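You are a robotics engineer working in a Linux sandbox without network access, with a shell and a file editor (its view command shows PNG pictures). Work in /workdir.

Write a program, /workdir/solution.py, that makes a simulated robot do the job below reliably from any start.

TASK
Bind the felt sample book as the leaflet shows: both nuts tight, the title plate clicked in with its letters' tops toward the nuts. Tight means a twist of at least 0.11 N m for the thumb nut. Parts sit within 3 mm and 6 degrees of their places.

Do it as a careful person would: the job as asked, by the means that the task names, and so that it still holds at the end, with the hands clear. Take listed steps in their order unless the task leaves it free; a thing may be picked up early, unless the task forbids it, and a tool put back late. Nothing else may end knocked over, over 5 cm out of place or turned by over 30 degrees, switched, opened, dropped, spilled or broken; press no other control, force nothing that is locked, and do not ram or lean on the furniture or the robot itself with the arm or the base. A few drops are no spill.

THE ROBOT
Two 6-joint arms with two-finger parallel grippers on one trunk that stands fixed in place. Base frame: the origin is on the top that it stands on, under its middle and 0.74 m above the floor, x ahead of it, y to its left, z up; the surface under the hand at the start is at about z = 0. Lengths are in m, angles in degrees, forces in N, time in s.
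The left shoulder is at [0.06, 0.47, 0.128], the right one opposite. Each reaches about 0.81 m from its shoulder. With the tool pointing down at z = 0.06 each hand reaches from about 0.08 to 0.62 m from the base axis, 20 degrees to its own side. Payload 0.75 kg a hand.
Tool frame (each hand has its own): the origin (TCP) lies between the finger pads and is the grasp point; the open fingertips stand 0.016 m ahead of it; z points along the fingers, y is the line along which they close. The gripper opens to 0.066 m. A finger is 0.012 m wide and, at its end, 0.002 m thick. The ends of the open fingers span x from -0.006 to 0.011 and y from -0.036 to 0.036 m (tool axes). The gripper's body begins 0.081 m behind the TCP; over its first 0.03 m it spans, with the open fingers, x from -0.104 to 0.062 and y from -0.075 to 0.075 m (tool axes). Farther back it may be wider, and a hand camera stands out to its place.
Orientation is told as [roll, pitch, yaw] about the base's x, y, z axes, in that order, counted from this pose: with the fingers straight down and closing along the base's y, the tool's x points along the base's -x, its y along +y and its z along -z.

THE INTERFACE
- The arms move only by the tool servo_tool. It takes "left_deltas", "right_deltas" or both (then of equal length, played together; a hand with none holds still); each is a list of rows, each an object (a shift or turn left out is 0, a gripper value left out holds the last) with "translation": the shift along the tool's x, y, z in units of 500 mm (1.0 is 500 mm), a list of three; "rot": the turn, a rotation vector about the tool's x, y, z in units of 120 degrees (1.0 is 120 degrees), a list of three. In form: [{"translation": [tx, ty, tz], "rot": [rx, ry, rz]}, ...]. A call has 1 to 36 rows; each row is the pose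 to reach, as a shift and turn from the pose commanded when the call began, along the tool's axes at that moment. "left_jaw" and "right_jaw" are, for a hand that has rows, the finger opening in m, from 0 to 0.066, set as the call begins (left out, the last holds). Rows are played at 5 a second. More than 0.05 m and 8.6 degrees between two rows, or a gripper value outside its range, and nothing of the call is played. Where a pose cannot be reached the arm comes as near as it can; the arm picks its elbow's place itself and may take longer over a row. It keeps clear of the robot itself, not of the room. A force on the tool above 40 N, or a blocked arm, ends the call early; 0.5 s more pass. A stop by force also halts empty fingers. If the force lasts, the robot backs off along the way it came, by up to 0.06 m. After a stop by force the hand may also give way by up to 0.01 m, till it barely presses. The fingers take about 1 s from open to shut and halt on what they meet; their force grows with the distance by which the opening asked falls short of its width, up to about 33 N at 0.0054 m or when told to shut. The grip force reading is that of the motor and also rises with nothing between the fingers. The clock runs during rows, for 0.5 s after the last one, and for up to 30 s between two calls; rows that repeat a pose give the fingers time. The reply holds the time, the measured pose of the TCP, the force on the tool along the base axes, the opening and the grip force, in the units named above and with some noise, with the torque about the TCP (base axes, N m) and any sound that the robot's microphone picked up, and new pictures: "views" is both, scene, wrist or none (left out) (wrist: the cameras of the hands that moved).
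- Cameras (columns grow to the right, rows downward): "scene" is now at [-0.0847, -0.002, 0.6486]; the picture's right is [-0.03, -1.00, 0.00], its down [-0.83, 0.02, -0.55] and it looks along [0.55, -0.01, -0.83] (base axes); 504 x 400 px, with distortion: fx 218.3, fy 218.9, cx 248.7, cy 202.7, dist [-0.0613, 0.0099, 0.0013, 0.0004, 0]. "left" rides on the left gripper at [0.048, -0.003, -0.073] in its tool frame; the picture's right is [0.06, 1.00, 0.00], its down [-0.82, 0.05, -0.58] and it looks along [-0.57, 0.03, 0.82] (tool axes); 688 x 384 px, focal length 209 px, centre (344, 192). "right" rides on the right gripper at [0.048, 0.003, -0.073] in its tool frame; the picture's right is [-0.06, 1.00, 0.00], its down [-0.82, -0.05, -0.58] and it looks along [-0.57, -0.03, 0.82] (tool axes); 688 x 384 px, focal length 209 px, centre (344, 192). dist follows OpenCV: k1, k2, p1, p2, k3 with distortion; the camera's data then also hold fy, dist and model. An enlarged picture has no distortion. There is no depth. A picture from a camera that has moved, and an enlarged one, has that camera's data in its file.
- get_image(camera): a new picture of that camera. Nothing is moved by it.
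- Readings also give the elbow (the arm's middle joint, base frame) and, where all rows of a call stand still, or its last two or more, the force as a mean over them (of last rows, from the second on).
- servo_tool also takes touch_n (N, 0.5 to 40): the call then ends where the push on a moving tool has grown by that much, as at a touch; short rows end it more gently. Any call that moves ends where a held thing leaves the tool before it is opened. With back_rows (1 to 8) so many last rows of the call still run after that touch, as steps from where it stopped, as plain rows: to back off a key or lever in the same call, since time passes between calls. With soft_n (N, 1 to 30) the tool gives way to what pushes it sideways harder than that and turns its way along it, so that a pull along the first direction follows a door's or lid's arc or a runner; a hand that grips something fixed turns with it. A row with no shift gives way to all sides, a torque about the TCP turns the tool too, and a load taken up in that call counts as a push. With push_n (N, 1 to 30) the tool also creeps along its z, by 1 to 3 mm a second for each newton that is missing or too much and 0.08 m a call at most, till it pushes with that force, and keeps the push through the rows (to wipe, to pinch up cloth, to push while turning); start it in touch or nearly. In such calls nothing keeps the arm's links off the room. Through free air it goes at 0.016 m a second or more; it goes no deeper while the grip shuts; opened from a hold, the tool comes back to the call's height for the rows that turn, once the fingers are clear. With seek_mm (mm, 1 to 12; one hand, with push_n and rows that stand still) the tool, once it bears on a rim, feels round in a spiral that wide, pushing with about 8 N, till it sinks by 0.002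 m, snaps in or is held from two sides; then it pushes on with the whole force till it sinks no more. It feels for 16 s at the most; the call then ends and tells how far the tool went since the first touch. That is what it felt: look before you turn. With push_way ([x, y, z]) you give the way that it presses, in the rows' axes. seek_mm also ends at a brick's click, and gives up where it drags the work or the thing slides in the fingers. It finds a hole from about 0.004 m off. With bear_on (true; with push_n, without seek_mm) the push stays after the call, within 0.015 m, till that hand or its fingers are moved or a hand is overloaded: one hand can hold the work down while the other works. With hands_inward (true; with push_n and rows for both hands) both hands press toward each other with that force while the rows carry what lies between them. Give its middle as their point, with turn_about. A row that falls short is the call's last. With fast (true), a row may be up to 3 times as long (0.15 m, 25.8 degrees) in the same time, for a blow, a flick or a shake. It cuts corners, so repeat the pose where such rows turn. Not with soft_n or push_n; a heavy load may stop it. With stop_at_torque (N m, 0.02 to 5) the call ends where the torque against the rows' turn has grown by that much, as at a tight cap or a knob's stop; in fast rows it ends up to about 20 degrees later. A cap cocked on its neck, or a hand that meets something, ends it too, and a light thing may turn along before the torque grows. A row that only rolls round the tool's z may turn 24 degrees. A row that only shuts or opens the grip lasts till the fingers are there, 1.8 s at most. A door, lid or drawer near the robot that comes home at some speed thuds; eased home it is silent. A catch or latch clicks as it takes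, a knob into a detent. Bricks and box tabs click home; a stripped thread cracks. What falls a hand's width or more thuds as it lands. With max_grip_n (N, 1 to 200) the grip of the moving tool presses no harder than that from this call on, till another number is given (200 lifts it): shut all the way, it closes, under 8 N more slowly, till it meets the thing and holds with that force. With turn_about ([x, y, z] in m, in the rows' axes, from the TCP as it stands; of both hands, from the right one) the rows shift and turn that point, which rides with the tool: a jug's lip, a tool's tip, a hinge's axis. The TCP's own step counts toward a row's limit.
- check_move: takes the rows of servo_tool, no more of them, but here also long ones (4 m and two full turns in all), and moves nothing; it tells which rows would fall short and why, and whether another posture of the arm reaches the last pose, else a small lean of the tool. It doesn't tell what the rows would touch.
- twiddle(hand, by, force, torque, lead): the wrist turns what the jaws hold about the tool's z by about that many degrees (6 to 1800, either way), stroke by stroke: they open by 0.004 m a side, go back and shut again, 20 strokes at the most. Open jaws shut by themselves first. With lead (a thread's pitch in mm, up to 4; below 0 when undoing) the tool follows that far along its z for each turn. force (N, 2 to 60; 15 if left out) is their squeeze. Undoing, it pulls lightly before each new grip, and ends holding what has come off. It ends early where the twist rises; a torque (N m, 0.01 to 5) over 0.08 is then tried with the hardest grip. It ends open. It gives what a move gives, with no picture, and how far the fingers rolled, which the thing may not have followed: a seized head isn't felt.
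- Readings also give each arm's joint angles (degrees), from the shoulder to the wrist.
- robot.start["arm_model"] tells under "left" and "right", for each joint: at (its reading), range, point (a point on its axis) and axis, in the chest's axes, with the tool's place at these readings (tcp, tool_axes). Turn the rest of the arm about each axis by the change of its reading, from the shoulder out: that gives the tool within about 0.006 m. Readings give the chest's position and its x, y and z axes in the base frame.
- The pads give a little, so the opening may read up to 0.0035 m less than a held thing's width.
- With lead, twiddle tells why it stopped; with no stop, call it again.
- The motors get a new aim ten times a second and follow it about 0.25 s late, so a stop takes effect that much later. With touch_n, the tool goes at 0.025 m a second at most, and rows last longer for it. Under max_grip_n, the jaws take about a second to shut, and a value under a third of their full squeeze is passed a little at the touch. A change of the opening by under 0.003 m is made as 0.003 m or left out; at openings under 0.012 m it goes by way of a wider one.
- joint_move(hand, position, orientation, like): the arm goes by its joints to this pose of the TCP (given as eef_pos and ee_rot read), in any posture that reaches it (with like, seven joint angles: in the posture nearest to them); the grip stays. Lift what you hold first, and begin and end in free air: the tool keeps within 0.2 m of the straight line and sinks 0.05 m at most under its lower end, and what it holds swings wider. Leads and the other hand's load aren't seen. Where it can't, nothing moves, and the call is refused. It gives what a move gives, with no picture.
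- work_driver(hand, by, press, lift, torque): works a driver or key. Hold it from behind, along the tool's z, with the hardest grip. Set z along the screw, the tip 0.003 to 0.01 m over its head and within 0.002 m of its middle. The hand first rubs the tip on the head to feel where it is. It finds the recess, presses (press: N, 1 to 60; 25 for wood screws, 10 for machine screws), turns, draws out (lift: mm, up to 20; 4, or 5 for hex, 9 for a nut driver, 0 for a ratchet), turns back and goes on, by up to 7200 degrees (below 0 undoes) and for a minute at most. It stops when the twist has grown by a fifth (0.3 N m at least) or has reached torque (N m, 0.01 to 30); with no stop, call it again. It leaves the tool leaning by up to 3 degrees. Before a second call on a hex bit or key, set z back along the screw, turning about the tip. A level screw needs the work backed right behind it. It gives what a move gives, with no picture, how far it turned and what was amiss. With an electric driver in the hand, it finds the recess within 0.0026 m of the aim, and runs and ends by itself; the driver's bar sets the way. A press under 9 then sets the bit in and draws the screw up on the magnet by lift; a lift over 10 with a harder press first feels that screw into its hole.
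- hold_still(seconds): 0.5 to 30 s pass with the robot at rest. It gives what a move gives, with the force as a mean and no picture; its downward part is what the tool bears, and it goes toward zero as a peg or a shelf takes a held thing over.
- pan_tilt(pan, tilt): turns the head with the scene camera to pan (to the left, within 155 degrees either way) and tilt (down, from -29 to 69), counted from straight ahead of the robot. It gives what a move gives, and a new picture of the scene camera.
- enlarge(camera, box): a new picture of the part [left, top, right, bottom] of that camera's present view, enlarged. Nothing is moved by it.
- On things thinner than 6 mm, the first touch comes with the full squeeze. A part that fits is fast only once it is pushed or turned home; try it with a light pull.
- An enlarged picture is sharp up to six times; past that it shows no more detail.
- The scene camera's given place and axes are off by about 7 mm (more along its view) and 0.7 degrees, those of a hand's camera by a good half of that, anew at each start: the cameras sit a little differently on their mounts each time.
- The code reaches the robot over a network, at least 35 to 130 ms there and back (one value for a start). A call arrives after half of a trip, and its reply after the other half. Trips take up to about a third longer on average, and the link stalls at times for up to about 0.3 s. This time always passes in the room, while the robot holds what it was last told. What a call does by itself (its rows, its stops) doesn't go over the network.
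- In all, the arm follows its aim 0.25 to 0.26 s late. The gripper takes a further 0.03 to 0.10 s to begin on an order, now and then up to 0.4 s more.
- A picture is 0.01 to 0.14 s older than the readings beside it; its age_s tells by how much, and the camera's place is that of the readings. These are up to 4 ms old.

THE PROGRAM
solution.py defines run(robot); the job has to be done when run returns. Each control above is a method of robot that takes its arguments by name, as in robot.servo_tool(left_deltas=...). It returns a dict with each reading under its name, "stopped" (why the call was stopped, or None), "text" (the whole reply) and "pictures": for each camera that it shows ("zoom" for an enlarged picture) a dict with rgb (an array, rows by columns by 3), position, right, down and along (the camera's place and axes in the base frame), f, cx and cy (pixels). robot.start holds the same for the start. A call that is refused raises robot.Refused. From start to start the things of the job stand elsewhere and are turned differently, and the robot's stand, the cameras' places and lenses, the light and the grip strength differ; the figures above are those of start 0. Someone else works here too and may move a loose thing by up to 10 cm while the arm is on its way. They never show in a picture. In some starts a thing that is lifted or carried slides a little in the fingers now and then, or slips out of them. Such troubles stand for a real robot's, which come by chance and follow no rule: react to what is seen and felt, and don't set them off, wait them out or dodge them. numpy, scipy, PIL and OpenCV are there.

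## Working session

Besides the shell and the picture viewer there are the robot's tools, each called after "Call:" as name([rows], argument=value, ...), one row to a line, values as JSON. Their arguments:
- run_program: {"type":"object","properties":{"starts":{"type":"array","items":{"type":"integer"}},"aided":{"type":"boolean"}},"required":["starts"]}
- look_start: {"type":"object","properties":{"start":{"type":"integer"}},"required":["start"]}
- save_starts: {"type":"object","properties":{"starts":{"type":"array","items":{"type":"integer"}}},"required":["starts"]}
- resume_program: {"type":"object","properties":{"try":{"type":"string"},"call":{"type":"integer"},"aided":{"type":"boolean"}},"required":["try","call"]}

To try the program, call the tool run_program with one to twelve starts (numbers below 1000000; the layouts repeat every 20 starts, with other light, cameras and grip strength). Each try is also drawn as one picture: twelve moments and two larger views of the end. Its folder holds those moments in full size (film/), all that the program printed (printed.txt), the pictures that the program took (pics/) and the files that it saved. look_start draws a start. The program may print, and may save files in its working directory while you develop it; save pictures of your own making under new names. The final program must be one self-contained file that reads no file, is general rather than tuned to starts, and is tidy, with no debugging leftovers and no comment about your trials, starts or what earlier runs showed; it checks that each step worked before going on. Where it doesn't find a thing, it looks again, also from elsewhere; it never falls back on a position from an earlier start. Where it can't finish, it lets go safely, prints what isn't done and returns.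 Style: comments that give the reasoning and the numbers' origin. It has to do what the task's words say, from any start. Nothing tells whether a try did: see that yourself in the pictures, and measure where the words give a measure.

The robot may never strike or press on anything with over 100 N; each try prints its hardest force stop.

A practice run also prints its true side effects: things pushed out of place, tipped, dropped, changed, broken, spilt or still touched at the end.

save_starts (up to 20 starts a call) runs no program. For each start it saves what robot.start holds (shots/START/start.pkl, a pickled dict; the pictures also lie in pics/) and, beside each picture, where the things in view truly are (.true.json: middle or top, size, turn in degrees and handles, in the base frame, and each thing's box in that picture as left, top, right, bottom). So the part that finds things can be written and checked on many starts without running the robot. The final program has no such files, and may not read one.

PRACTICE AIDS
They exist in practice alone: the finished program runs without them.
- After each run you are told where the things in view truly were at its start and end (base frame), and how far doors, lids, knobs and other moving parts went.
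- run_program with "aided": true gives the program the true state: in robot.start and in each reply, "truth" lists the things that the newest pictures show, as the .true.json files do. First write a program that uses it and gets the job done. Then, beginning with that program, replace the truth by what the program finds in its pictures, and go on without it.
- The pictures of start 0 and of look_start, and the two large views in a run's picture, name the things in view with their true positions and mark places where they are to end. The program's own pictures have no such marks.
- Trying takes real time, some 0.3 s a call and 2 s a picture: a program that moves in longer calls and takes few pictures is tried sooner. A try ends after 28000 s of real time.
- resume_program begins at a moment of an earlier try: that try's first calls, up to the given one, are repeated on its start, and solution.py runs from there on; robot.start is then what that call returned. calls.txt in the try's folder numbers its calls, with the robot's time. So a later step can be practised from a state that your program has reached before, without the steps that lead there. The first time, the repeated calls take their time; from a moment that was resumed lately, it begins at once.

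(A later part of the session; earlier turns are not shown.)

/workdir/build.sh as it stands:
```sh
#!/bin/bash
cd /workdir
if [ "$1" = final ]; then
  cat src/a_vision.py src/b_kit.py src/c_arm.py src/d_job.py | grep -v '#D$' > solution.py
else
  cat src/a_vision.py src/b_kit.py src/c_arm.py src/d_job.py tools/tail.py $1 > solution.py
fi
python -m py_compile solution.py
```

```bash
cd /workdir; cat src/d_job.py
```

```text
# ---------------------------------------------------------------- the job

WIDE_OPEN = 0.066
CRUISE = 0.075  # the posts' tips stand 0.054 m high
PAD = np.array([3.8, 0, 0]) * MM  # the middle of a finger's end lies a little off the wrist's axis
IN_GRIP = spread_of([2.5, 0.7, 1.2], [1.5, 3.5, 1])  # tool axes: flat pads leave sliding and pivoting
END_RADIUS = 6.5 * MM  # from the middle of a finger's end to its corners, with some room
SPINS = [turn(UP * angle * DEG) for angle in sorted(range(-180, 180, 15), key=abs)]
LEDGE = 10 * MM  # the posts' threaded ends are this long, and thinner than the rest
PITCH, LEAD_IN = 0.9 * MM, 4.5 * MM  # as seen; a nut sinks this far onto a post before it bites
STROKE = 135 * DEG  # either way; after three quarters of a turn the pads centre the nut the other way too
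TIGHT = 0.17  # N m beyond the wrist's friction: the 0.11 asked, and three times the reading's noise
SURE = 40  # edges met less edges missed, of the 60 (a nut) to 200 (a leaf) that a close picture holds
TIPS_BOX = [258, 108, 430, 204]  # the part of a hand camera's picture that holds the finger ends


def find_board(view):
    """Slide and turn the pattern of the coloured parts over the table until the hues agree.

    Gives the board's pose and the agreement, 1 at best. The felts lie 0.024 m high.
    """
    pixel = 4 * MM
    table = from_above(np.array([0.35, 0, 0.024]), pixel, 400)
    pixels = view.project(table.on_level(all_pixels(table), 0.024))
    hues = tones(sample(view.smooth(1), pixels))[..., 1:]
    hues = (hues - np.median(hues[view.holds(pixels)], axis=0)) * view.holds(pixels)[..., None]
    model = from_above(np.array([0, 0, 0.024]), pixel, 220)
    pattern = np.nan_to_num(tones(render(model, Kit(np.eye(4)).things(), all_pixels(model))[0]))[..., 1:]
    pattern = (pattern - pattern.mean((0, 1))).astype(np.float32)
    found = []
    for yaw in np.arange(-90, 90, 1.5):
        turned = cv2.warpAffine(pattern, cv2.getRotationMatrix2D(tuple(model.centre), yaw, 1), tuple(model.size))
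        _, score, _, corner = cv2.minMaxLoc(cv2.matchTemplate(hues.astype(np.float32), turned, cv2.TM_CCORR))
        found.append((score / np.sum(pattern ** 2), yaw, corner))
    score, yaw, corner = max(found)
    return level_pose(table.on_level(corner + model.centre, 0.024) * [1, 1, 0], yaw * DEG), score


def pointing(across, lean):
    """Tool axes for fingers that close along `across`, leaning so that the camera's side goes down."""
    return np.column_stack([np.cross(across, -UP), across, -UP]) @ turn([0, -lean, 0])


def crosswise(side, lean=0):
    """The same for fingers that close along x, with the camera toward +y (side 1) or -y (side -1)."""
    return pointing(np.array([side, 0.0, 0]), lean * DEG)


def spiral(k):
    """The k-th offset of a search that spreads evenly from its middle, by the golden angle."""
    return turn(UP * k * 137.5 * DEG)[0] * np.sqrt(k)


def gape(part):
    """The opening for a part: 7 mm of room a side."""
    return min(WIDE_OPEN, part.width + 0.014)


class Binder:
    """The job's steps. One arm works at a time, and the other waits parked."""

    def __init__(self, robot):
        self.robot = robot
        self.arms = [Arm(robot, "left"), Arm(robot, "right")]
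        self.kit = self.working = None
        self.book_checked = False

    def park(self, arm):
        """Over the bare table beside the trunk, out of the other arm's way and the head's view."""
        rest = pose(crosswise(arm.sign), (0.14, arm.sign * 0.28, 0.15))
        now = arm.tool()
        arm.move(raised(now, max(0, CRUISE - now[2, 3])), rest, pace=35 * MM)
        self.working = None

    def find_fingers(self, arm):
        """The camera's seat is only roughly known: find the finger ends in its view, against the bare table."""
        behind = Thing("table", [box((-300, 300), (-300, 300), (100, 110), TABLE, edges=False)], np.eye(4))
        near_edge = apply(self.kit.board.T, self.kit.board.solids[1].corners)[:, 0].min()
        for before, y in ((0.07, 0.26), (0.09, 0.22), (0.11, 0.18)):
            spot = (near_edge - before, arm.sign * y, 0.08)
            arm.move(pose(crosswise(arm.sign), spot), jaw=0.038)
            view = View(arm.ask(self.robot.enlarge, camera=arm.side, box=TIPS_BOX)["pictures"]["zoom"], arm.eye)
            fingers = Thing("fingers", finger_solids(arm.opening), np.eye(4), spread_of(3, 0.25))
            ends = outline(view, fingers, 12)[0]
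            fingers.T = pose(at=dark_shift(view, ends[ends[:, 2] > -0.012], 0.02))  # by their last 12 mm
            edges, _ = fit(view, [fingers, behind], [fingers], [(4, 4), (2, 4), (1, 4), (1, 3)])
            print("fingers", edges.met.mean(), (inverse(fingers.T) @ arm.eye)[:3, 3] / MM)  #D
            if edges.met.mean() > 0.75:
                arm.eye = inverse(fingers.T) @ arm.eye
                return
        raise Setback(f"the {arm.side} camera does not show its fingers")

    def surroundings(self, arm):
        return self.kit.things() + [Thing("fingers", finger_solids(arm.opening), arm.tool(), rides=CAMERA)]

    def look(self, arm, around=None):
        """Take a picture with a hand's camera and correct the arm and the things by it.

        The view's `found` lists the things whose edges are where they are now believed to be.
        """
        picture = arm.picture(around)
        slopes, before = arm.camera_doubt()
        view, things, held = View(picture, arm.camera()), self.surroundings(arm), arm.held
        if held:
            held.T, held.spread = arm.tool() @ arm.grip, turned_spread(IN_GRIP, arm.tool()[:3, :3])
        free = [t for t in things if t.spread is not None and view.holds(view.project(t.corners())).any()]
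        marks = [self.kit.board] + [t for t in free if t is not held]
        # The landmarks lie about 0.15 m from the camera.
        blur = view.f * np.sqrt(np.linalg.eigvalsh(before[:3, :3] / 0.15 ** 2 + before[3:, 3:])[-1])
        if coarse_levels(blur):
            fit(view, things, [], coarse_levels(blur), before, marks)
        for thing in free:  # first the camera, then each doubtful thing alone, then all together
            if coarse_levels(view.blur(thing)):
                fit(view, things, [thing], coarse_levels(view.blur(thing)))
        edges, after = fit(view, things, free, [(1, 4), (1, 2)], before, marks)
        arm.learn(slopes, before, view.T, after[:6, :6])
        if held:
            arm.grip = inverse(arm.tool()) @ arm.camera() @ inverse(view.T) @ held.T
        self.note(arm, view, things, edges, blur)  #D
        view.things, view.found = things, []
        for k, thing in enumerate(free, 1):
            if edges.bear_out(things.index(thing), thing.T, 0.35 if thing is held else 0.55):  # the hand shades it
                view.found.append(thing)
                thing.spread = at_least(after[6 * k:6 * k + 6, 6 * k:6 * k + 6], RESTING)
        return view

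    def is_clear(self, tool, part=None, shut=False):
        """Whether a hand at this pose is clear of everything but the part it is after."""
        openings = (0, 0) if shut else (part.width, gape(part)) if part else (0, WIDE_OPEN)
        hand = Thing("hand", hand_solids(*openings), tool)
        others = [thing for thing in self.kit.things() if part is None or part not in (thing, thing.rides)]
        return all(clearance(hand, thing) > 0 for thing in others)

    def can_be(self, arm, tool, part=None):
        return arm.reaches(tool) and self.is_clear(tool, part)

    def hover(self, spot, height, back=0.0, swing=0.0):
        """Bring the nearer hand's camera to face a spot from above, or slantwise from `back` before it."""
        arm = min(self.arms, key=lambda arm: np.linalg.norm(spot - arm.points[0]))
        across = turn(UP * swing) @ unit(np.cross(UP, spot - arm.points[0]))
        for lean in range(0, 50, 10):
            rot = pointing(across, lean * DEG)
            tool = pose(rot, spot - height * rot[:, 2] - back * np.cross(across, UP))
            if self.can_be(arm, tool):
                self.travel(arm, tool, jaw=WIDE_OPEN)
                return arm
        return None

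    def travel(self, arm, goal, jaw=None):
        """Up, across above the posts, and down to the goal, with the other arm parked."""
        if self.working not in (None, arm):
            self.park(self.working)
        self.working = arm
        if jaw is not None and arm.tool()[2, 3] < CRUISE - 0.015:  # fingers must not move beside a post
            arm.move(raised(arm.tool(), CRUISE - arm.tool()[2, 3]))
        now = arm.tool()
        arm.move(*[raised(T, CRUISE - T[2, 3]) for T in (now, goal) if T[2, 3] < CRUISE], goal, jaw=jaw)

    def find(self, part):
        """Look for a lost part: where it was last known, then over the whole board, nearest first."""
        grid = product((-110, 0, 110), range(-300, 301, 100))  # the views overlap, so the fingers hide nothing for good
        spots = apply(self.kit.board.T, [(x * MM, y * MM, RAIL_TOP) for x, y in grid])
        near, tried = np.r_[part.last[:2], RAIL_TOP], []
        for spot in [near, *sorted(spots, key=lambda spot: np.linalg.norm(spot - near))]:
            arm = self.hover(spot, 0.12)
            if arm:
                for place, _ in likely_places(self.look(arm), self.surroundings(arm), part, spot, self.kit.within):
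                    print("  candidate", place / MM)  #D
                    if all(np.linalg.norm(place - other) > 0.02 for other in tried):
                        tried.append(place)
                        if self.recognise(part, place):
                            return True
        return False

    def recognise(self, part, place):
        """Look closely at a likely place, and from the side too, until one way of lying is left."""
        ways, around = [], place + 2 * (part.shape() - part.middle)
        for back, swing in ((0, 0), (0.13, 0), (0.13, 50), (0.13, -50)):
            arm = self.hover(place, 0.06, back, swing * DEG)
            if arm is None:
                continue
            view, others = self.look(arm, around), self.surroundings(arm)
            ways = weigh(view, others, part, ways)
            if not ways or ways[0][0] < SURE:
                places = likely_places(view, others, part, place, self.kit.within)
                if not places:
                    return False
                ways = ways_to_lie(view, others, part, *places[0])
                if part.seat is not None and np.linalg.norm((self.kit.back.T[:3, 3] - place)[:2]) < 0.08:
                    ways.append((10, self.kit.back.T @ part.seat, part.play))  # it may have fallen into its seat
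                ways = weigh(view, others, part, ways)
            print("  ways", [(int(w), int(np.arccos(T[2, 2]) / DEG)) for w, T, _ in ways[:8]], ways[0][1][:3, 3] / MM)  #D
            if ways[0][0] >= SURE and all(T[:3, 2] @ ways[0][1][:3, 2] > np.cos(15 * DEG) for _, T, _ in ways):
                break
        if ways and ways[0][0] >= SURE:
            _, part.T, part.spread = ways[0]
        return part.T is not None

    def find_kit(self):
        """The head looks for the board as it stands, then past the parked arms, then to either side."""
        for pan in (None, 0, 25, -25):
            reply = self.robot.start if pan is None else self.robot.pan_tilt(pan=pan, tilt=56)
            picture = reply["pictures"]["scene"]
            board, agreement = find_board(View(picture, camera_pose(picture)))
            print("board", board[:3, 3], turn_vector(board[:3, :3]) / DEG, agreement)  #D
            if agreement > 0.4:  # the head's small pictures wash out a third of the hues
                return Kit(board)
        raise Setback("the board is nowhere to be seen")

    def prepare(self):
        """Find the kit, and let each arm learn its errors from two pictures of it."""
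        for arm in self.arms:
            self.park(arm)
            arm.resync()
        self.kit = self.find_kit()
        for arm in self.arms:
            self.find_fingers(arm)
            for y, z in ((200, 170), (110, 110)):
                arm.move(self.kit.board.T @ pose(crosswise(arm.sign), np.array([-30, arm.sign * y, z]) * MM))
                self.look(arm)
            self.park(arm)
        for nut in self.kit.nuts:  # they are sought now, so that no finger comes down on one
            with suppress(Setback):
                self.find(nut)

    # ------------------------------------------------------------ taking and leaving

    def by_nearness(self, T):
        return sorted(self.arms, key=lambda arm: np.linalg.norm(T[:3, 3] - arm.points[0]))

    def flat_grips(self, part):
        """Arms and tool poses (the part's axes) that close on a flat part's long edges, handiest first.

        The wrist leans toward its own shoulder, which lengthens the reach. A thin part on rails
        is gripped past its underside, and on a bare surface with the finger ends down on that.
        A thick part is gripped higher where a rim is in the way.
        """
        for bite in (part.bite, -0.2 * MM if part.bite > 0 else part.bite - 1.5 * MM):
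            for along in (0, 14, -14):
                for lean in (12, 20, 28, 36, -12) if bite == part.bite else (0, 12, 24, 36, -12):
                    for arm in self.by_nearness(part.T):
                        for side in (arm.sign, -arm.sign):
                            rot = crosswise(side, lean)
                            depth = bite - END_RADIUS * abs(np.sin(lean * DEG))
                            yield arm, pose(rot, part.middle + [0, along * MM, -depth] - rot @ PAD)

    def rough_grips(self, part):
        """Grips that only serve to move a flat part that leans or is hemmed in.

        The hand may slope less than the part does. Its lower finger comes down beside the
        lower edge as far as there is room, and follows the ground from there as it closes.
        """
        slope = np.arctan2(part.T[2, 0], part.T[2, 2])
        for share, along, lean in product((0.5, 0.15, 1), (0, 20, -20, 45, -45), (0, 15, 30)):
            skew = turn([0, slope * (1 - share), 0])
            edge = np.array([-np.sign(slope) * part.width / 2, 0, 0])
            at = part.middle + [0, along * MM, 0] + skew[:, 2] * (edge @ skew[:, 2] + END_RADIUS * np.sin(lean * DEG))
            for arm, side in product(self.by_nearness(part.T), (1, -1)):
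                rot = skew @ crosswise(side * arm.sign, lean)
                if arm.reaches(part.T @ pose(rot, at)):
                    for height in np.arange(0.5, 1.6 + 7 * abs(np.sin(slope)), 1) * MM:
                        yield arm, pose(rot, at - rot @ PAD + height * part.T[2, :3])

    def nut_grips(self, nut, leans):
        """Arms and tool poses (the nut's axes) that close on its head, about square to its axis.

        The finger ends go 3.5 mm past its middle. Where the ground is in the way they stay
        higher, and take it with the pads' lower side.
        """
        middle, axis = apply(nut.T, nut.middle), nut.T[:3, 2]
< truncated lines 273-559 >
...       self.check_seat(page)

    def slide_down(self, arm, page, tips):
        """Lead a page down the posts. Off centre, it catches where they widen, and is then tried a little aside.

        It is let go 2.5 mm above its seat, where the fingers are clear of the felt under it.
        """
        def below(depth, centred=LEDGE):
            return arm.arched(self.kit.back.T @ pose(at=aside - centred * UP) @ tips, centred - depth)

        def sinks(goal, enough):
            for _ in range(2):
                if -self.offset(arm, tips)[2] < enough:
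                    arm.nudge(goal, arm.grip, straight, touching=True)
                    show("ledge" if enough == past else "down")  #D
            return -self.offset(arm, tips)[2] >= past

        def show(what):  #D
            print("  ", what, self.offset(arm, tips) / leeway_of(1, 1), arm.reply[f"{arm.side}_force"])  #D
#D
        seat = POST_TOP - page.seat[2, 3]
        past, straight = min(LEDGE + 0.002, seat - 0.0007), leeway_of([0.4, 0.4, 2], [2, 3, 0.3])
        for k in range(10):
            aside = 0.25 * MM * spiral(k)  # this close, the pictures may be half a millimetre off
            arm.settle(below(0.006), arm.grip, leeway_of([0.6, 0.6, 2.5], [1.2, 2, 0.45]), tries=8, touching=True)
            show("centred")  #D
            if sinks(below(min(0.015, seat + 0.001)), past):
                end = below(seat - 0.0025, centred=seat - 0.0025)
                if -self.offset(arm, tips)[2] < seat - 0.007:
                    arm.move(end @ inverse(arm.grip), pace=4 * MM, touching=True)
                if sinks(end, seat - 0.005):
                    return
            arm.nudge(below(0.006), arm.grip, straight, touching=True)
            self.look_at_held(arm)
        raise Setback("it catches on the posts")

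    # ------------------------------------------------------------ the nuts

    def spun(self, arm, tool):
        """The turns that give a tool pose every heading, first the one with the wrist toward its shoulder."""
        handy = unit(np.cross(UP, tool[:3, 3] - arm.points[0]))
        facing = turn(UP * (np.arctan2(*handy[1::-1]) - np.arctan2(*tool[1::-1, 1])))
        return [spin @ facing for spin in SPINS]

    def turn_up(self, nut):
        """Turn a tipped nut upward as far as the hand may lean, and set it down in the open.

        That is 80 degrees at best: an upturned nut then falls on its side, and from there upright.
        """
        def tilt_left(grip, lean):
            rot = crosswise(1, lean) @ grip[:3, :3].T
            return round(np.arccos(np.clip(rot[2, 2], -1, 1)) / (10 * DEG)), rot

        leans = (0, 20, -20, 33, 43, -37)  # farther, and the hand's body would touch the board
        plans = [(*tilt_left(grip, lean), arm, grip) for arm, grip in self.nut_grips(nut, leans) for lean in leans]
        for _, rot, arm, grip in sorted(plans, key=lambda plan: plan[0]):
            # By now the leaves are gone, and the board is bare between their rails.
            spot = apply(self.kit.board.T, [-0.02, arm.sign * 0.175, BOARD_TOP - (nut.shape() @ rot[2]).min() + 1 * MM])
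            goals = [pose(spin @ rot, spot) for spin in self.spun(arm, pose(rot, spot) @ grip)]
            plan = self.choose(nut, [(arm, grip)], lambda arm, grip: goals)
            if plan:
                self.pick(arm, nut, grip)
                self.put_down(arm, plan[2] @ inverse(arm.grip))
                raise Setback("it lay tipped and has been turned")
        raise Setback("no grip reaches it")

    def add_nut(self, nut):
        if not self.kit.seated(nut):
            self.start_nut(nut)
        self.check_seat(nut)
        self.checkpoint("nut on")  #D
        self.tighten(nut)

    def start_nut(self, nut):
        """Stand a nut on the nearer free post."""
        if nut.T[2, 2] < np.cos(15 * DEG):
            self.turn_up(nut)
        taken = [np.sign(other.seat[1, 3]) for other in self.kit.nuts if other.rides is self.kit.back]
        tip = min((np.array([x * MM, y * MM, POST_TOP]) for x, y, _ in HOLES if np.sign(y) not in taken),
                  key=lambda tip: np.linalg.norm(apply(self.kit.back.T, tip) - nut.T[:3, 3]))

        def goals(arm, grip):
            at = apply(self.kit.back.T, tip)
            return [pose(spin, at) for spin in self.spun(arm, pose(at=at) @ grip)]

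        plan = self.choose(nut, self.nut_grips(nut, (0, 15, 28, 40)), goals)
        if plan is None:
            raise Setback("no grip reaches it")
        arm, grip, goal = plan
        entry = inverse(self.kit.back.T) @ goal
        nut.seat = raised(entry, -LEAD_IN)
        self.pick(arm, nut, grip)
        aside = -0.012 * unit(np.cross(UP, (entry @ grip)[:3, 1]))
        # A nut that has missed stands on the post's tip, so any depth that a picture can tell is enough.
        self.engage(arm, entry, aside, leeway_of([0.4, 0.4, 1.2], [1, 1, 10]), under=-0.0007)
        self.release(arm, rise=0.02)

    def tighten(self, nut):
        """Run a nut down in strokes of the last joint alone, so that the hand stays over the post.

        It counts as tight when two new grips have each met the twist TIGHT within 55 degrees,
        which the pads' give and the wrist's lag take up.
        """
        def around(aside=0):
            # The finger ends go just past the head, but stay above the plate's frame, which they sweep over.
            post = apply(self.kit.back.T @ nut.seat, 0.0035 * UP) + aside
            post[2] = max(post[2], self.kit.cover.corners()[:, 2].max() + 0.0035)
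            upright = pose(pointing(unit(np.cross(UP, post - arm.points[0])), 0), post)
            return np.r_[arm.solve(upright, arm.easy)[:5], STROKE]

        def look():
            self.kit.disturb()
            view = self.look(arm)
            if nut not in view.found and presence(view, view.things, nut) < 0.6:
                raise Setback("it is not on its post")
            nut.seat[2, 3] = (inverse(self.kit.back.T) @ nut.T)[2, 3]
            return view

        def check_book():
            """Only the nest keeps the book from turning with the nut. From so close, its far end is hard to judge."""
            if not ((self.kit.cover in look().found or self.book_shows(arm, JOLTED)) and self.kit.nested(3 * MM)):
                raise Setback("the book has left its nest")

        arm, friction, snug, proofs = self.by_nearness(nut.T)[0], [], False, 0
        self.travel(arm, raised(arm.tool(around()), 0.022), jaw=0.03)
        look()
        for k in range(6):  # an idle stroke shows the wrist's friction, and its axis in the pictures
            arm.roll(-STROKE / 3)
            friction.append(arm.twist())
            if k % 2:
                self.look(arm)
        print("   friction", np.array(friction), arm.errors[MOUNT] / leeway_of(1, 1))  #D
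        arm.roll(2 * STROKE)
        check_book()
        arm.move(arm.tool(around()), pace=8 * MM)
        for _ in range(45):  # the thread is ten strokes long; the rest allows for empty ones, to centre the hand
            # Rolling shakes the other joints out of their friction, so the command is mended after it.
            # A snug nut could slip off the pads' edge, so it is then taken nearer to their middle.
            goal = around(-0.5 * snug * arm.tool()[:3, :3] @ PAD)
            miss = gap(arm.tool(goal), arm.tool())[:3]
            aim = np.r_[(arm.aim + 0.7 * (goal - arm.q))[:5], STROKE]
            if np.linalg.norm(miss[:2]) > 2 * MM or not -3 * MM < miss[2] < 1.7 * MM:
                arm.play([aim])
                arm.roll(-STROKE)
                print("   dry", miss / MM)  #D
            else:
                arm.play([aim], jaw=0)
                if arm.opening < nut.width - 4 * MM:
                    raise Setback("the fingers missed it")
                twists, step, start, steady = [0.0], 8 * DEG, arm.tool(), True
                arm.aim = aim + arm.bend(4)  # bearing down keeps the light book in its nest
                while arm.aim[5] > -STROKE and twists[-1] < TIGHT and steady:
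                    arm.roll(-step)
                    twists.append(arm.twist() - np.mean(friction))
                    step = (8 if max(twists[-3:]) > 0.07 else 33) * DEG  # small steps near the end spare the thread
                    # A hand that strays by 2.5 mm would drag the book.
                    steady = np.all(np.abs(gap(arm.tool(), start)[:3] + 1.5 * MM * UP) < 2.5 * MM)
                snug = twists[-1] >= TIGHT or snug and arm.aim[5] > STROKE - 55 * DEG
                # A hand that binds against the post can feign a rising twist, but not at once in a new grip.
                proofs += twists[-1] >= TIGHT and arm.aim[5] > STROKE - 55 * DEG and arm.opening > nut.width - 4 * MM
                print(f"   stroke nut {(nut.seat[2, 3] - POST_TOP) / MM:.1f} miss", miss / MM, "went", gap(arm.tool(), start)[:3] / MM, arm.opening, np.array(twists[1:]))  #D
                arm.play([np.r_[aim[:5], arm.aim[5]]])
                arm.hold(1, jaw=0.026)
                nut.seat[2, 3] -= PITCH * (STROKE - arm.q[5]) / (2 * np.pi)
                if proofs == 2:
                    arm.move(raised(arm.tool(), 0.03), pace=8 * MM)
                    look()
                    return
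            arm.roll(STROKE - arm.aim[5])
            check_book()
        raise Setback("it does not get tight")

    # ------------------------------------------------------------ the title plate

    def read_letters(self, plate):
        """Set the plate's x toward its letters' tops, which hold a sixth more ink than their feet (F, T, R)."""
        arm = self.hover(plate.T[:3, 3], 0.05)
        view = arm and self.look(arm, plate.corners())
        if not view or plate not in view.found:
            raise Setback("it is not where it was")
        face = np.array([[(x, y, 5.3) for y in np.arange(-26, 26, 0.25)] for x in np.arange(-8, 8.1, 0.25)]) * MM
        light = sample(view.rgb, view.project(apply(plate.T, face))).mean(-1)
        ink = np.mean(1 - light / light.max(0), axis=1)
        ink = ink[ink >= (ink.max() + ink.min()) / 2]
        print("  ink", ink.mean(), ink[-8:].mean() / ink[:8].mean())  #D
        if ink.mean() < 0.2:  # the letters cover 0.4 of their band
            raise Setback("it lies face down")
        if ink[-8:].mean() < ink[:8].mean():
            plate.T = plate.T @ pose(turn(UP * np.pi))

    def add_plate(self, plate):
        """Lay the plate in its frame, its letters' tops toward the nuts (the back cover's x), and click it in."""
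        if self.kit.seated(plate) and self.snapped():
            return self.check_seat(plate)
        self.read_letters(plate)
        rim = raised(plate.seat, 0.002)
        arm = self.take(plate, rim)
        # It goes only 1 mm into its frame unpressed, too little to see: the click will tell.
        self.engage(arm, rim, 0.012 * UP, leeway_of([0.45, 0.45, 1.2], [1, 1.5, 0.6]), sink=-0.0015, under=0.0035)
        self.release(arm, rise=0.025)
        self.check_seat(plate)
        self.click_in(arm, plate)
        if not self.snapped():  # it rests on the frame's rim, and the press may have shifted it
            plate.rides = None
            raise Setback("it does not click")
        self.check_seat(plate)

    def snapped(self):
        """The plate's catch is the only thing here that snaps."""
        return any("snap" in arm.heard for arm in self.arms)

    def click_in(self, arm, plate):
        """Press on the plate's middle with the fingers shut, harder and harder until it snaps."""
        rot = plate.T[:3, :3] @ crosswise(arm.sign)
        tool = pose(rot, apply(plate.T, [0, 0, 0.0065]) - rot @ PAD)  # its face, while it stands 1 mm proud
        arm.move(raised(tool, 0.02), jaw=0)
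        arm.move(raised(tool, 0.004), pace=6 * MM)
        arm.settle(raised(tool, 0.002), np.eye(4), leeway_of([1.2, 1.2, 1], 2))
        arm.nudge(raised(tool, -0.002), np.eye(4), leeway_of([1.2, 1.2, 1], 2), touching=True)
        for force in range(6, 24, 4):
            if not self.snapped():
                arm.press(force)
                print("  press", force, gap(arm.tool(), tool) / leeway_of(1, 1), arm.reply[f"{arm.side}_force"], arm.reply.get("heard"))  #D
        arm.press(0)
        arm.move(raised(tool, 0.025), pace=8 * MM, touching=True)
        arm.hold(2, jaw=gape(plate))

    # ------------------------------------------------------------ the whole

    def withdraw(self):
        """After a setback: lay down what is still held, open, and rise."""
        arm = self.working
        if arm is None:
            return
        arm.hold(2)  # fingers that have lost their load shut meanwhile
        if arm.held and arm.opening > arm.held.width - 4 * MM:
            self.put_down(arm, arm.taken_from)
        else:
            if arm.held:
                arm.held.T, arm.held.rides, arm.held = arm.tool() @ arm.grip, None, None
            arm.hold(2, jaw=min(WIDE_OPEN, arm.opening + 0.009))
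            arm.move(raised(arm.tool(), 0.03), pace=8 * MM, touching=True)
        arm.resync()  # after a stop the arm sags, by about 5 mm, below the pose that its rows count from

    def persist(self, step, part):
        """After each setback the part is sought anew, as it may have slipped or been moved, and the book is checked."""
        self.book_checked = False
        for setbacks in range(16):
            try:
                if setbacks:
                    self.withdraw()
                    if part.rides is not self.kit.back:
                        part.lose()
                found = part.T is not None or self.find(part)
                if setbacks or not found or not self.kit.nested():
                    self.nest_book()
                if not (found or self.find(part)):  # a stray book may have hidden it
                    break
                return step(part)
            except Setback as setback:
                print(f"{part.name}: {setback}")
        raise Setback(f"the {part.name} " + ("is nowhere to be seen" if part.T is None else "does not go in place"))


def run(robot):
    """Put the parts in place in the leaflet's order, and leave the hands open and clear of the book."""
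    binder, left = Binder(robot), []
    try:
        binder.prepare()
        kit = binder.kit
        left = [(binder.add_page, page) for page in kit.pages] + [(binder.add_nut, nut) for nut in kit.nuts]
        left.append((binder.add_plate, kit.plate))
        while left:
            print("==", left[0][1].name)  #D
            binder.persist(*left[0])
            binder.checkpoint(left[0][1].name)  #D
            left.pop(0)
        print("The book is bound.")
    except Setback as setback:
        print(f"Stopped: {setback}. Not done:", ", ".join(part.name for _, part in left) or "the whole book")
        with suppress(Setback):
            binder.withdraw()
    if binder.working:
        with suppress(Setback):
            binder.park(binder.working)
```

```bash
cd /workdir; sed -n 272,562p src/d_job.py
```

```text
        middle, axis = apply(nut.T, nut.middle), nut.T[:3, 2]
        upright = abs(axis[2]) > np.cos(10 * DEG)
        for height, lean, arm, spin in product((0, 1.5, 3, 4.5), leans, self.by_nearness(nut.T), SPINS):
            across = spin @ unit(np.cross(UP, middle - arm.points[0] if upright else axis))
            if abs(across @ axis) < np.sin(11 * DEG):
                rot = pointing(across, lean * DEG)
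                end = middle + (3.5 * rot[:, 2] + height * (UP - 0.8 * np.sign(lean) * rot[:, 0])) * MM
                yield arm, inverse(nut.T) @ pose(rot, end - rot @ PAD)

    def choose(self, part, grips, goals):
        """The first grip that suits both where the part lies and one of its goals, with that goal."""
        for arm, grip in grips:
            if self.can_be(arm, part.T @ grip, part):
                for goal in goals(arm, grip):
                    if self.can_be(arm, goal @ grip, part):
                        return arm, grip, goal
        return None

    def pick(self, arm, part, grip, rough=False):
        """Stop 15 mm above the part and look again, as someone may have moved it meanwhile; then grip it."""
        self.travel(arm, raised(part.T @ grip, 0.015 + np.ptp(part.corners()[:, 2])), jaw=gape(part))
        part.spread = at_least(part.spread, spread_of([1, 1, 0.15], [0.1, 0.1, 1]))
        if part not in self.look(arm).found:
            raise Setback("it is not where it was")
        self.close_on(arm, part, grip, rough)

    def close_on(self, arm, part, grip, rough=False):
        """Go down to a grip and shut. The opening has to match the part's width."""
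        tool = part.T @ grip
        arm.move(raised(tool, 0.008), pace=8 * MM)
        arm.settle(tool, np.eye(4), leeway_of([1.2, 1.2, 0.7], [1.5, 1, 1]), touching=rough)
        if rough or part in self.kit.pages and not self.is_clear(raised(tool, -2 * MM), part):
            # A thin edge is only caught with the finger ends on the ground. Fingers that slope
            # have to sink by up to 7 mm as they close, and the arm gives about 1 mm a newton.
            arm.nudge(raised(tool, -2 * MM), np.eye(4), leeway_of([1.2, 1.2, 0.7], 1.5), touching=True)
            arm.press(1 + 8 * abs(tool[2, 1]), rows=2)
        arm.hold(1, jaw=0)
        print("  shut", arm.opening, inverse(part.T) @ arm.tool()[:, 3] / MM)  #D
        narrowest = 0.5 * MM if rough else part.width - 4 * MM  # the pads give by up to 3.5 mm
        if not narrowest < arm.opening < part.width + 1.5 * MM:
            part.misses += 1
            raise Setback("the fingers missed it")
        arm.held, arm.grip, arm.taken_from = part, inverse(arm.tool()) @ part.T, arm.tool()
        arm.grip[1, 3] -= apply(arm.grip, part.middle)[1]  # the fingers centre it
        part.rides, part.misses = CAMERA, 0

    def take(self, part, goal):
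        """Pick up a flat part in a grip that suits a goal (back cover's axes), or move it to a better place."""
        plan = part.misses < 2 and self.choose(part, self.flat_grips(part), lambda arm, grip: [self.kit.back.T @ goal])
        if not plan:
            moved = part.misses % 2 == 0 and self.lay_out(part) or self.rake(part)
            part.misses = 0
            raise Setback("it lay badly and has been moved" if moved else "no grip reaches it")
        arm, grip, _ = plan
        self.pick(arm, part, grip)
        return arm

    def lay_out(self, part):
        """Take a part as it comes and let it down on free rails, face up and as level as the hand's lean allows."""
        def goals(arm, grip):
            for slope, height, home, heading in product(range(0, 70, 12), (2, 9, 16), free, (0, np.pi)):
                rot = turn(UP * heading) @ turn([0, -side * slope * DEG, 0])
                lowest = ((part.shape() - part.middle) @ rot[2]).min()
                goal = home @ pose(rot, (height * MM - lowest) * UP - rot @ part.middle)
                if abs((goal @ grip)[2, 1]) < np.sin(40 * DEG):
                    yield goal

        side = np.copysign(1, part.T[2, 0])  # of its upper edge
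        free = [part.home] + [other.home for other in self.kit.pages if other.rides is self.kit.back]
        free.sort(key=lambda home: np.linalg.norm(gap(home, part.T)[:3]))
        plan = self.choose(part, self.rough_grips(part), goals)
        if plan:
            arm, grip, goal = plan
            print("  lay out", np.arctan2(part.T[2, 0], part.T[2, 2]) / DEG, arm.side, (part.T @ grip)[2, :3], (goal @ grip)[2, :3], goal[:3, 3] / MM)  #D
            self.pick(arm, part, grip, rough=True)
            if arm.opening < part.width / 2:  # the lower finger has ridden over a steep edge: the pads hold its faces
                rot = turn([0, side * np.arccos(abs(grip[2, 1])), 0]) @ grip[:3, :3]
                grip = pose(rot, [part.middle[0] - side * part.width / 2, grip[1, 3], 0])
                goal = next((goal for goal in goals(arm, grip) if self.can_be(arm, goal @ grip, part)), None)
                if goal is None:
                    raise Setback("there is no room to lay it down")
                print("  swept", (goal @ grip)[2, :3], goal[:3, 3] / MM)  #D
            self.put_down(arm, goal @ grip)
        return bool(plan)

    def rake(self, part):
        """Move a part to where it lies level, with room for the fingers: push its edge, or else drag its face.

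        The edge of a part that leans would duck under the fingers. On its face they go down the slope,
        where the felt's or the frame's edge catches them, and on along the ground. They slip by about 8 mm.
        """
        middle, ground = apply(part.T, part.middle), part.corners()[:, 2].min()
        if part is self.kit.plate and ground > RAIL_TOP + 0.005:  # so narrow, it would tumble as it fell off the book
            return False
        across = unit(np.cross(part.T[:3, 1], UP))
        level = pose(np.column_stack([across, np.cross(UP, across), UP]), [*middle[:2], ground + 1 * MM])
        inward = np.copysign(1, across @ (self.kit.board.T[:3, 3] - middle))
        for distance, side in product((0.02, 0.03, 0.045), (inward, -inward)):
            moved = Thing(part.name, part.solids, level @ pose(at=[side * distance, 0, 0] - part.middle))
            if (all(clearance(moved, thing) > 0 for thing in self.kit.things() if thing is not part)
                    and self.is_clear(moved.T @ pose(crosswise(1), part.middle), part)):
                way, sloping = side * across, side * part.T[:3, 0]
                edge = middle - sloping * part.width / 2 - 0.003 * way
                face = middle - sloping * part.width / 4 + part.rise * part.T[:3, 2]
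                foot = face + sloping * min(distance, 0.75 * part.width)
                end = np.r_[(face + way * (distance + 0.008))[:2], min(foot[2], ground + part.rise)]
                if (sloping[2] > -np.sin(15 * DEG) and self.shove(part, way, edge, edge + way * (distance + 0.003))
                        or self.shove(part, way, face, foot, end, bear=3)):
                    return True
        return False

    def shove(self, part, facing, *points, bear=1.5):
        """Lead shut fingers through these points to push a part, with their flat back toward `facing`."""
        for tilt, lean, arm, side in product((0, 14, -14, 28, -28), (0, 15), self.by_nearness(part.T), (1, -1)):
            rot = turn(np.cross(UP, facing) * tilt * DEG) @ pointing(side * facing, lean * DEG)
            tool, *path = [pose(rot, point - rot @ PAD + END_RADIUS * np.sin(lean * DEG) * UP) for point in points]
            if arm.reaches(tool) and arm.reaches(path[-1]) and self.is_clear(raised(tool, 1.5 * MM), part, shut=True):
                self.travel(arm, raised(tool, 0.02), jaw=0)
                self.look(arm)
                arm.move(raised(tool, 0.006), pace=8 * MM)
                arm.settle(tool, np.eye(4), leeway_of([0.8, 0.8, 1], 3), tries=8, touching=True)
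                arm.move(*path, pace=3 * MM, touching=True, bear=bear)
                print("  shoved", part.name, tilt, lean, *[p / MM for p in points], gap(arm.tool(), path[-1])[:3] / MM, arm.reply[f"{arm.side}_force"])  #D
                back_off = pose(at=-0.002 * unit(points[-1] - points[0]))
                arm.move(raised(back_off @ arm.tool(), 0.02), pace=8 * MM, touching=True)
                return True
        return False

    def book_shows(self, arm, spread):
        """Whether a picture finds the book within this spread. A nut is round, and doesn't tell how it is turned."""
        back = self.kit.back
        self.kit.disturb()
        back.spread = spread
        found = self.look(arm, back.corners()).found
        return any(back in (thing, thing.rides) for thing in found if thing not in self.kit.nuts)

    def find_book(self):
        """Look for the book all over the board. If it shows nowhere, a fallen page hides it where it was."""
        book = self.kit.book()
        was = book.T
        for part in (book, self.kit.back):
            part.lose()
        try:
            self.find(book)
        finally:
            self.kit.back.T = was if book.T is None else book.T

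    def nest_book(self):
        """A mishap can drag the book onto the 3 mm high corners of its nest or beyond: lift it back in."""
        back, nest, self.book_checked = self.kit.back, self.kit.nest, True
        for lifts in range(6):
            arm, back.T = self.hover(back.home[:3, 3], 0.09), nest
            if arm is None or not lifts and self.book_shows(arm, IN_NEST) and self.kit.nested():
                return
            shows = [self.book_shows(arm, spread_of([doubt, doubt, 1], [1, 2, 0.7 * doubt])) for doubt in (7, 2)]
            if shows[-1]:
                back.T = level_pose([*back.T[:2, 3], BOARD_TOP], np.arctan2(back.T[1, 0], back.T[0, 0]))
            else:
                back.T = nest
                self.find_book()
            print("  nest", shows, gap(back.T, nest) / leeway_of(1, 1))  #D
            self.kit.disturb()
            plan = self.choose(back, self.flat_grips(back), lambda arm, grip: [nest])
            if plan is None or self.kit.nested():
                return
            arm, grip, _ = plan
            self.travel(arm, raised(back.T @ grip, 0.045), jaw=WIDE_OPEN)
            self.close_on(arm, back, grip)
            arm.move(raised(arm.tool(), 0.02), raised(nest, 0.02) @ inverse(arm.grip), pace=4 * MM)
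            back.T = arm.tool() @ arm.grip
            self.book_shows(arm, IN_NEST)  # this tells how it sits in the fingers
            arm.move(raised(nest, 0.009) @ inverse(arm.grip), pace=4 * MM)
            aligned = leeway_of([0.35, 0.35, 1], [0.6, 1.5, 0.25])
            arm.settle(raised(nest, 0.006), arm.grip, aligned, tries=20)
            arm.nudge(nest, arm.grip, aligned, touching=True)
            # It may have landed on a corner again; rubbed round in a small circle, it drops in.
            circle = [pose(at=3 * MM * spin[0]) for spin in turn(np.outer(np.arange(8), UP) * 60 * DEG)] + [np.eye(4)]
            arm.move(*[shift @ nest @ inverse(arm.grip) for shift in circle], pace=2 * MM, touching=True, bear=2)
            self.release(arm)

    def release(self, arm, rise=0.04):
        """Open by 3.5 mm a side, more than the hand strays as it rises, and draw straight up."""
        part, arm.held = arm.held, None
        part.T, part.rides = arm.tool() @ arm.grip, None
        if part in self.kit.spacers:  # so much would push the felt that stands 3 mm beside it: get above that first
            arm.hold(2, jaw=part.width + 0.002)
            arm.move(raised(arm.tool(), 0.005), touching=True)
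        arm.hold(2, jaw=part.width + 0.007)
        arm.move(raised(arm.tool(), rise), pace=12 * MM)

    def put_down(self, arm, tool):
        """Let the held part go from 1 mm above a tool pose."""
        self.travel(arm, raised(tool, 0.01))
        arm.move(raised(tool, 0.004), pace=4 * MM)
        arm.settle(raised(tool, 0.001), np.eye(4), leeway_of([3, 3, 1], 2), touching=True)
        self.release(arm)

    def look_at_held(self, arm):
        """Find the held part and the book in one picture, so that the camera's own error drops out."""
        part = arm.held
        part.T = arm.tool() @ arm.grip
        self.kit.disturb()
        was = self.kit.back.T, arm.grip  #D
        found = part in self.look(arm, (part if part in self.kit.pages else self.kit.cover).corners()).found
        print("   back moved", gap(self.kit.back.T, was[0]) / leeway_of(1, 1), "grip", gap(arm.grip, was[1]) / leeway_of(1, 1))  #D
        if not found:
            raise Setback("it is not in the fingers as it should be")

    def offset(self, arm, place):
        """How far the held part is from a place in the back cover's axes."""
        return gap(arm.tool() @ arm.grip, self.kit.back.T @ place)

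    def engage(self, arm, entry, beside, aligned, sink=-0.005, under=-0.002):
        """Lower the held part to `sink` above an entry (back cover's axes); it has to be seen `under` that height.

        It first waits `beside` the entry, where it does not hide it from the camera. Then it is brought
        within the leeway `aligned` just above it, and goes down. If it lands short, it rises and tries anew.
        """
        def over(height, aside):
            return arm.arched(self.kit.back.T @ pose(at=aside) @ entry, height)

        def show(what):  #D
            print("  ", what, self.offset(arm, entry) / leeway_of(1, 1), arm.reply[f"{arm.side}_force"])  #D
#D
        self.travel(arm, over(0.015, beside) @ inverse(arm.grip))
        if not (self.book_checked or self.book_shows(arm, IN_NEST) or self.book_shows(arm, JOLTED)):
            raise Setback("the book is not where it was")
        for k in range(6):
            aside = 0.6 * MM * spiral(k)  # the pictures may be a millimetre off
            arm.move(over(0.007, beside) @ inverse(arm.grip), pace=8 * MM)
            self.look_at_held(arm)
            show("beside")  #D
            arm.move(over(0.004, aside) @ inverse(arm.grip), pace=8 * MM)
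            arm.settle(over(0.0025, aside), arm.grip, aligned, tries=25)
            show("aligned")  #D
            for _ in range(3):  # a step down lands within about 1.5 mm
                arm.nudge(over(sink, aside), arm.grip, aligned * [0.9, 0.9, 1.7, 2.5, 2, 0.9], touching=True)
                show("engaged")  #D
                if self.offset(arm, entry)[2] < sink + 0.0025:
                    break
            if self.offset(arm, entry)[2] < under:
                self.look_at_held(arm)
                show("seen")  #D
                if self.offset(arm, entry)[2] < under:
                    return
            touched = arm.tool()
            arm.move(raised(touched, 0.008), touching=True)
            if arm.held in self.kit.nuts and not self.book_shows(arm, IN_NEST):
                show("bitten")  #D
                return arm.move(touched, pace=4 * MM, touching=True)  # it has bitten after all, and lifts the book
        raise Setback("it does not go on")

    def check_seat(self, part):
        """The part has to show in its seat, and the cover not 2 mm above it, where the posts widen."""
        for spread in (IN_NEST, JOLTED):
            self.kit.bind(part)
            self.kit.back.spread = spread
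            if part is self.kit.cover:
                part.spread = at_least(part.spread, spread_of([0.1, 0.1, 3], [2, 2, 0.1]))
            view = self.look(self.working, self.kit.back.corners())
            if part in view.found:
                break
        share, off = presence(view, view.things, part), gap(part.T, self.kit.back.T @ part.seat)
        print("  lies", part in view.found, f"{share:.2f}", off / leeway_of(1, 1))  #D
        if share < 0.6 or part is self.kit.cover and off[2] > 0.7 * MM:  # most of its face has to show its colour
            part.rides = None
            raise Setback("it does not lie in its seat")

    # ------------------------------------------------------------ the pages

    def add_page(self, page):
        """Thread a leaf, a spacer or the front cover onto the posts."""
        if self.kit.hangs(page) and not page.misses:  # a grip on it would tip the book
            page.misses = 1
            spine = apply(page.T, [0.003, 0, page.rise])
            self.shove(page, self.kit.back.T[:3, 0], spine + 0.003 * UP, spine - 0.008 * UP, bear=0)
            raise Setback("it hung on the posts")
        if self.kit.seated(page):  # it may have fallen into place
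            with suppress(Setback):
                return self.check_seat(page)
        tips = pose(at=POST_TOP * UP)
        arm = self.take(page, raised(tips, 0.002))
        beside = np.array([-0.01 - page.width / 4, 0, 0])  # a wider page hides more of the book's spine
        # Half a millimetre of play; 0.35 degrees of yaw take half of that at the holes, 40 mm out.
        self.engage(arm, tips, beside, leeway_of([0.45, 0.45, 1.2], [0.8, 1.5, 0.35]))
        self.slide_down(arm, page, tips)
        self.release(arm)
        self.check_seat(page)

    def slide_down(self, arm, page, tips):
        """Lead a page down the posts. Off centre, it catches where they widen, and is then tried a little aside.
```

```bash
cd /workdir; sed -i 's/^START, OFFS = .*/START, OFFS = 249, [(-5, 0, 0), (0, 5.5, 0), (4.5, 2, 0), (0, 0, 9)]/' /tmp/x2.py; ./build.sh /tmp/x2.py
```

```text
(no output)
```

Call:
resume_program(try="071_start249", call=909)

```text
start 249: the program ran to its end; ended at 1676 s after 294 calls; force stops 0; side effects: none; picture: runs/081_start249/film.png
truly, at the start (base frame, m): green sample leaf middle [0.275, 0.164, 0.022], turned -90.0 degrees; spacer strip middle [0.275, 0.325, 0.022], turned -90.0 degrees; blue sample leaf middle [0.455, -0.186, 0.022], turned -90.0 degrees; spacer strip middle [0.365, 0.325, 0.022], turned -90.0 degrees; red sample leaf middle [0.455, 0.164, 0.022], turned -90.0 degrees; spacer strip middle [0.455, 0.325, 0.022], turned -90.0 degrees; yellow sample leaf middle [0.275, -0.186, 0.022], turned -90.0 degrees; spacer strip middle [0.275, -0.345, 0.022], turned -90.0 degrees; pink sample leaf middle [0.365, 0.164, 0.022], turned -90.0 degrees; spacer strip middle [0.365, -0.345, 0.022], turned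 -90.0 degrees; front cover middle [0.365, -0.181, 0.023], turned -90.0 degrees; thumb nut middle [0.5, -0.034, 0.019], turned 167.0 degrees; thumb nut middle [0.432, -0.089, 0.019], turned -44.0 degrees; title plate middle [0.465, -0.01, 0.023], turned -90.0 degrees; back cover middle [0.305, -0.01, 0.033], turned -90.0 degrees; sample book kit board middle [0.365, -0.01, 0.01], turned -90.0 degrees
truly, at the end (base frame, m): green sample leaf middle [0.304, -0.009, 0.021], turned -90.0 degrees; blue sample leaf middle [0.305, -0.009, 0.026], turned -90.0 degrees; red sample leaf middle [0.304, -0.009, 0.031], turned -90.0 degrees; yellow sample leaf middle [0.304, -0.01, 0.036], turned -90.0 degrees; pink sample leaf middle [0.304, -0.009, 0.041], turned -90.0 degrees; front cover middle [0.304, -0.004, 0.046], turned -90.0 degrees; thumb nut middle [0.322, -0.048, 0.052], turned 163.0 degrees; thumb nut middle [0.322, 0.032, 0.054], turned -121.0 degrees; title plate middle [0.295, -0.005, 0.049], turned -90.0 degrees; back cover middle [0.304, -0.008, 0.035], turned -90.0 degrees; sample book kit board middle [0.365, -0.01, 0.01], turned -90.0 degrees
OFF -5 0 0
title plate: it does not click
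OFF 0 5.5 0
title plate: it does not click
OFF 4.5 2 0
title plate: it does not click
OFF 0 0 9
title plate: it does not click
real 405 cpu 80
```

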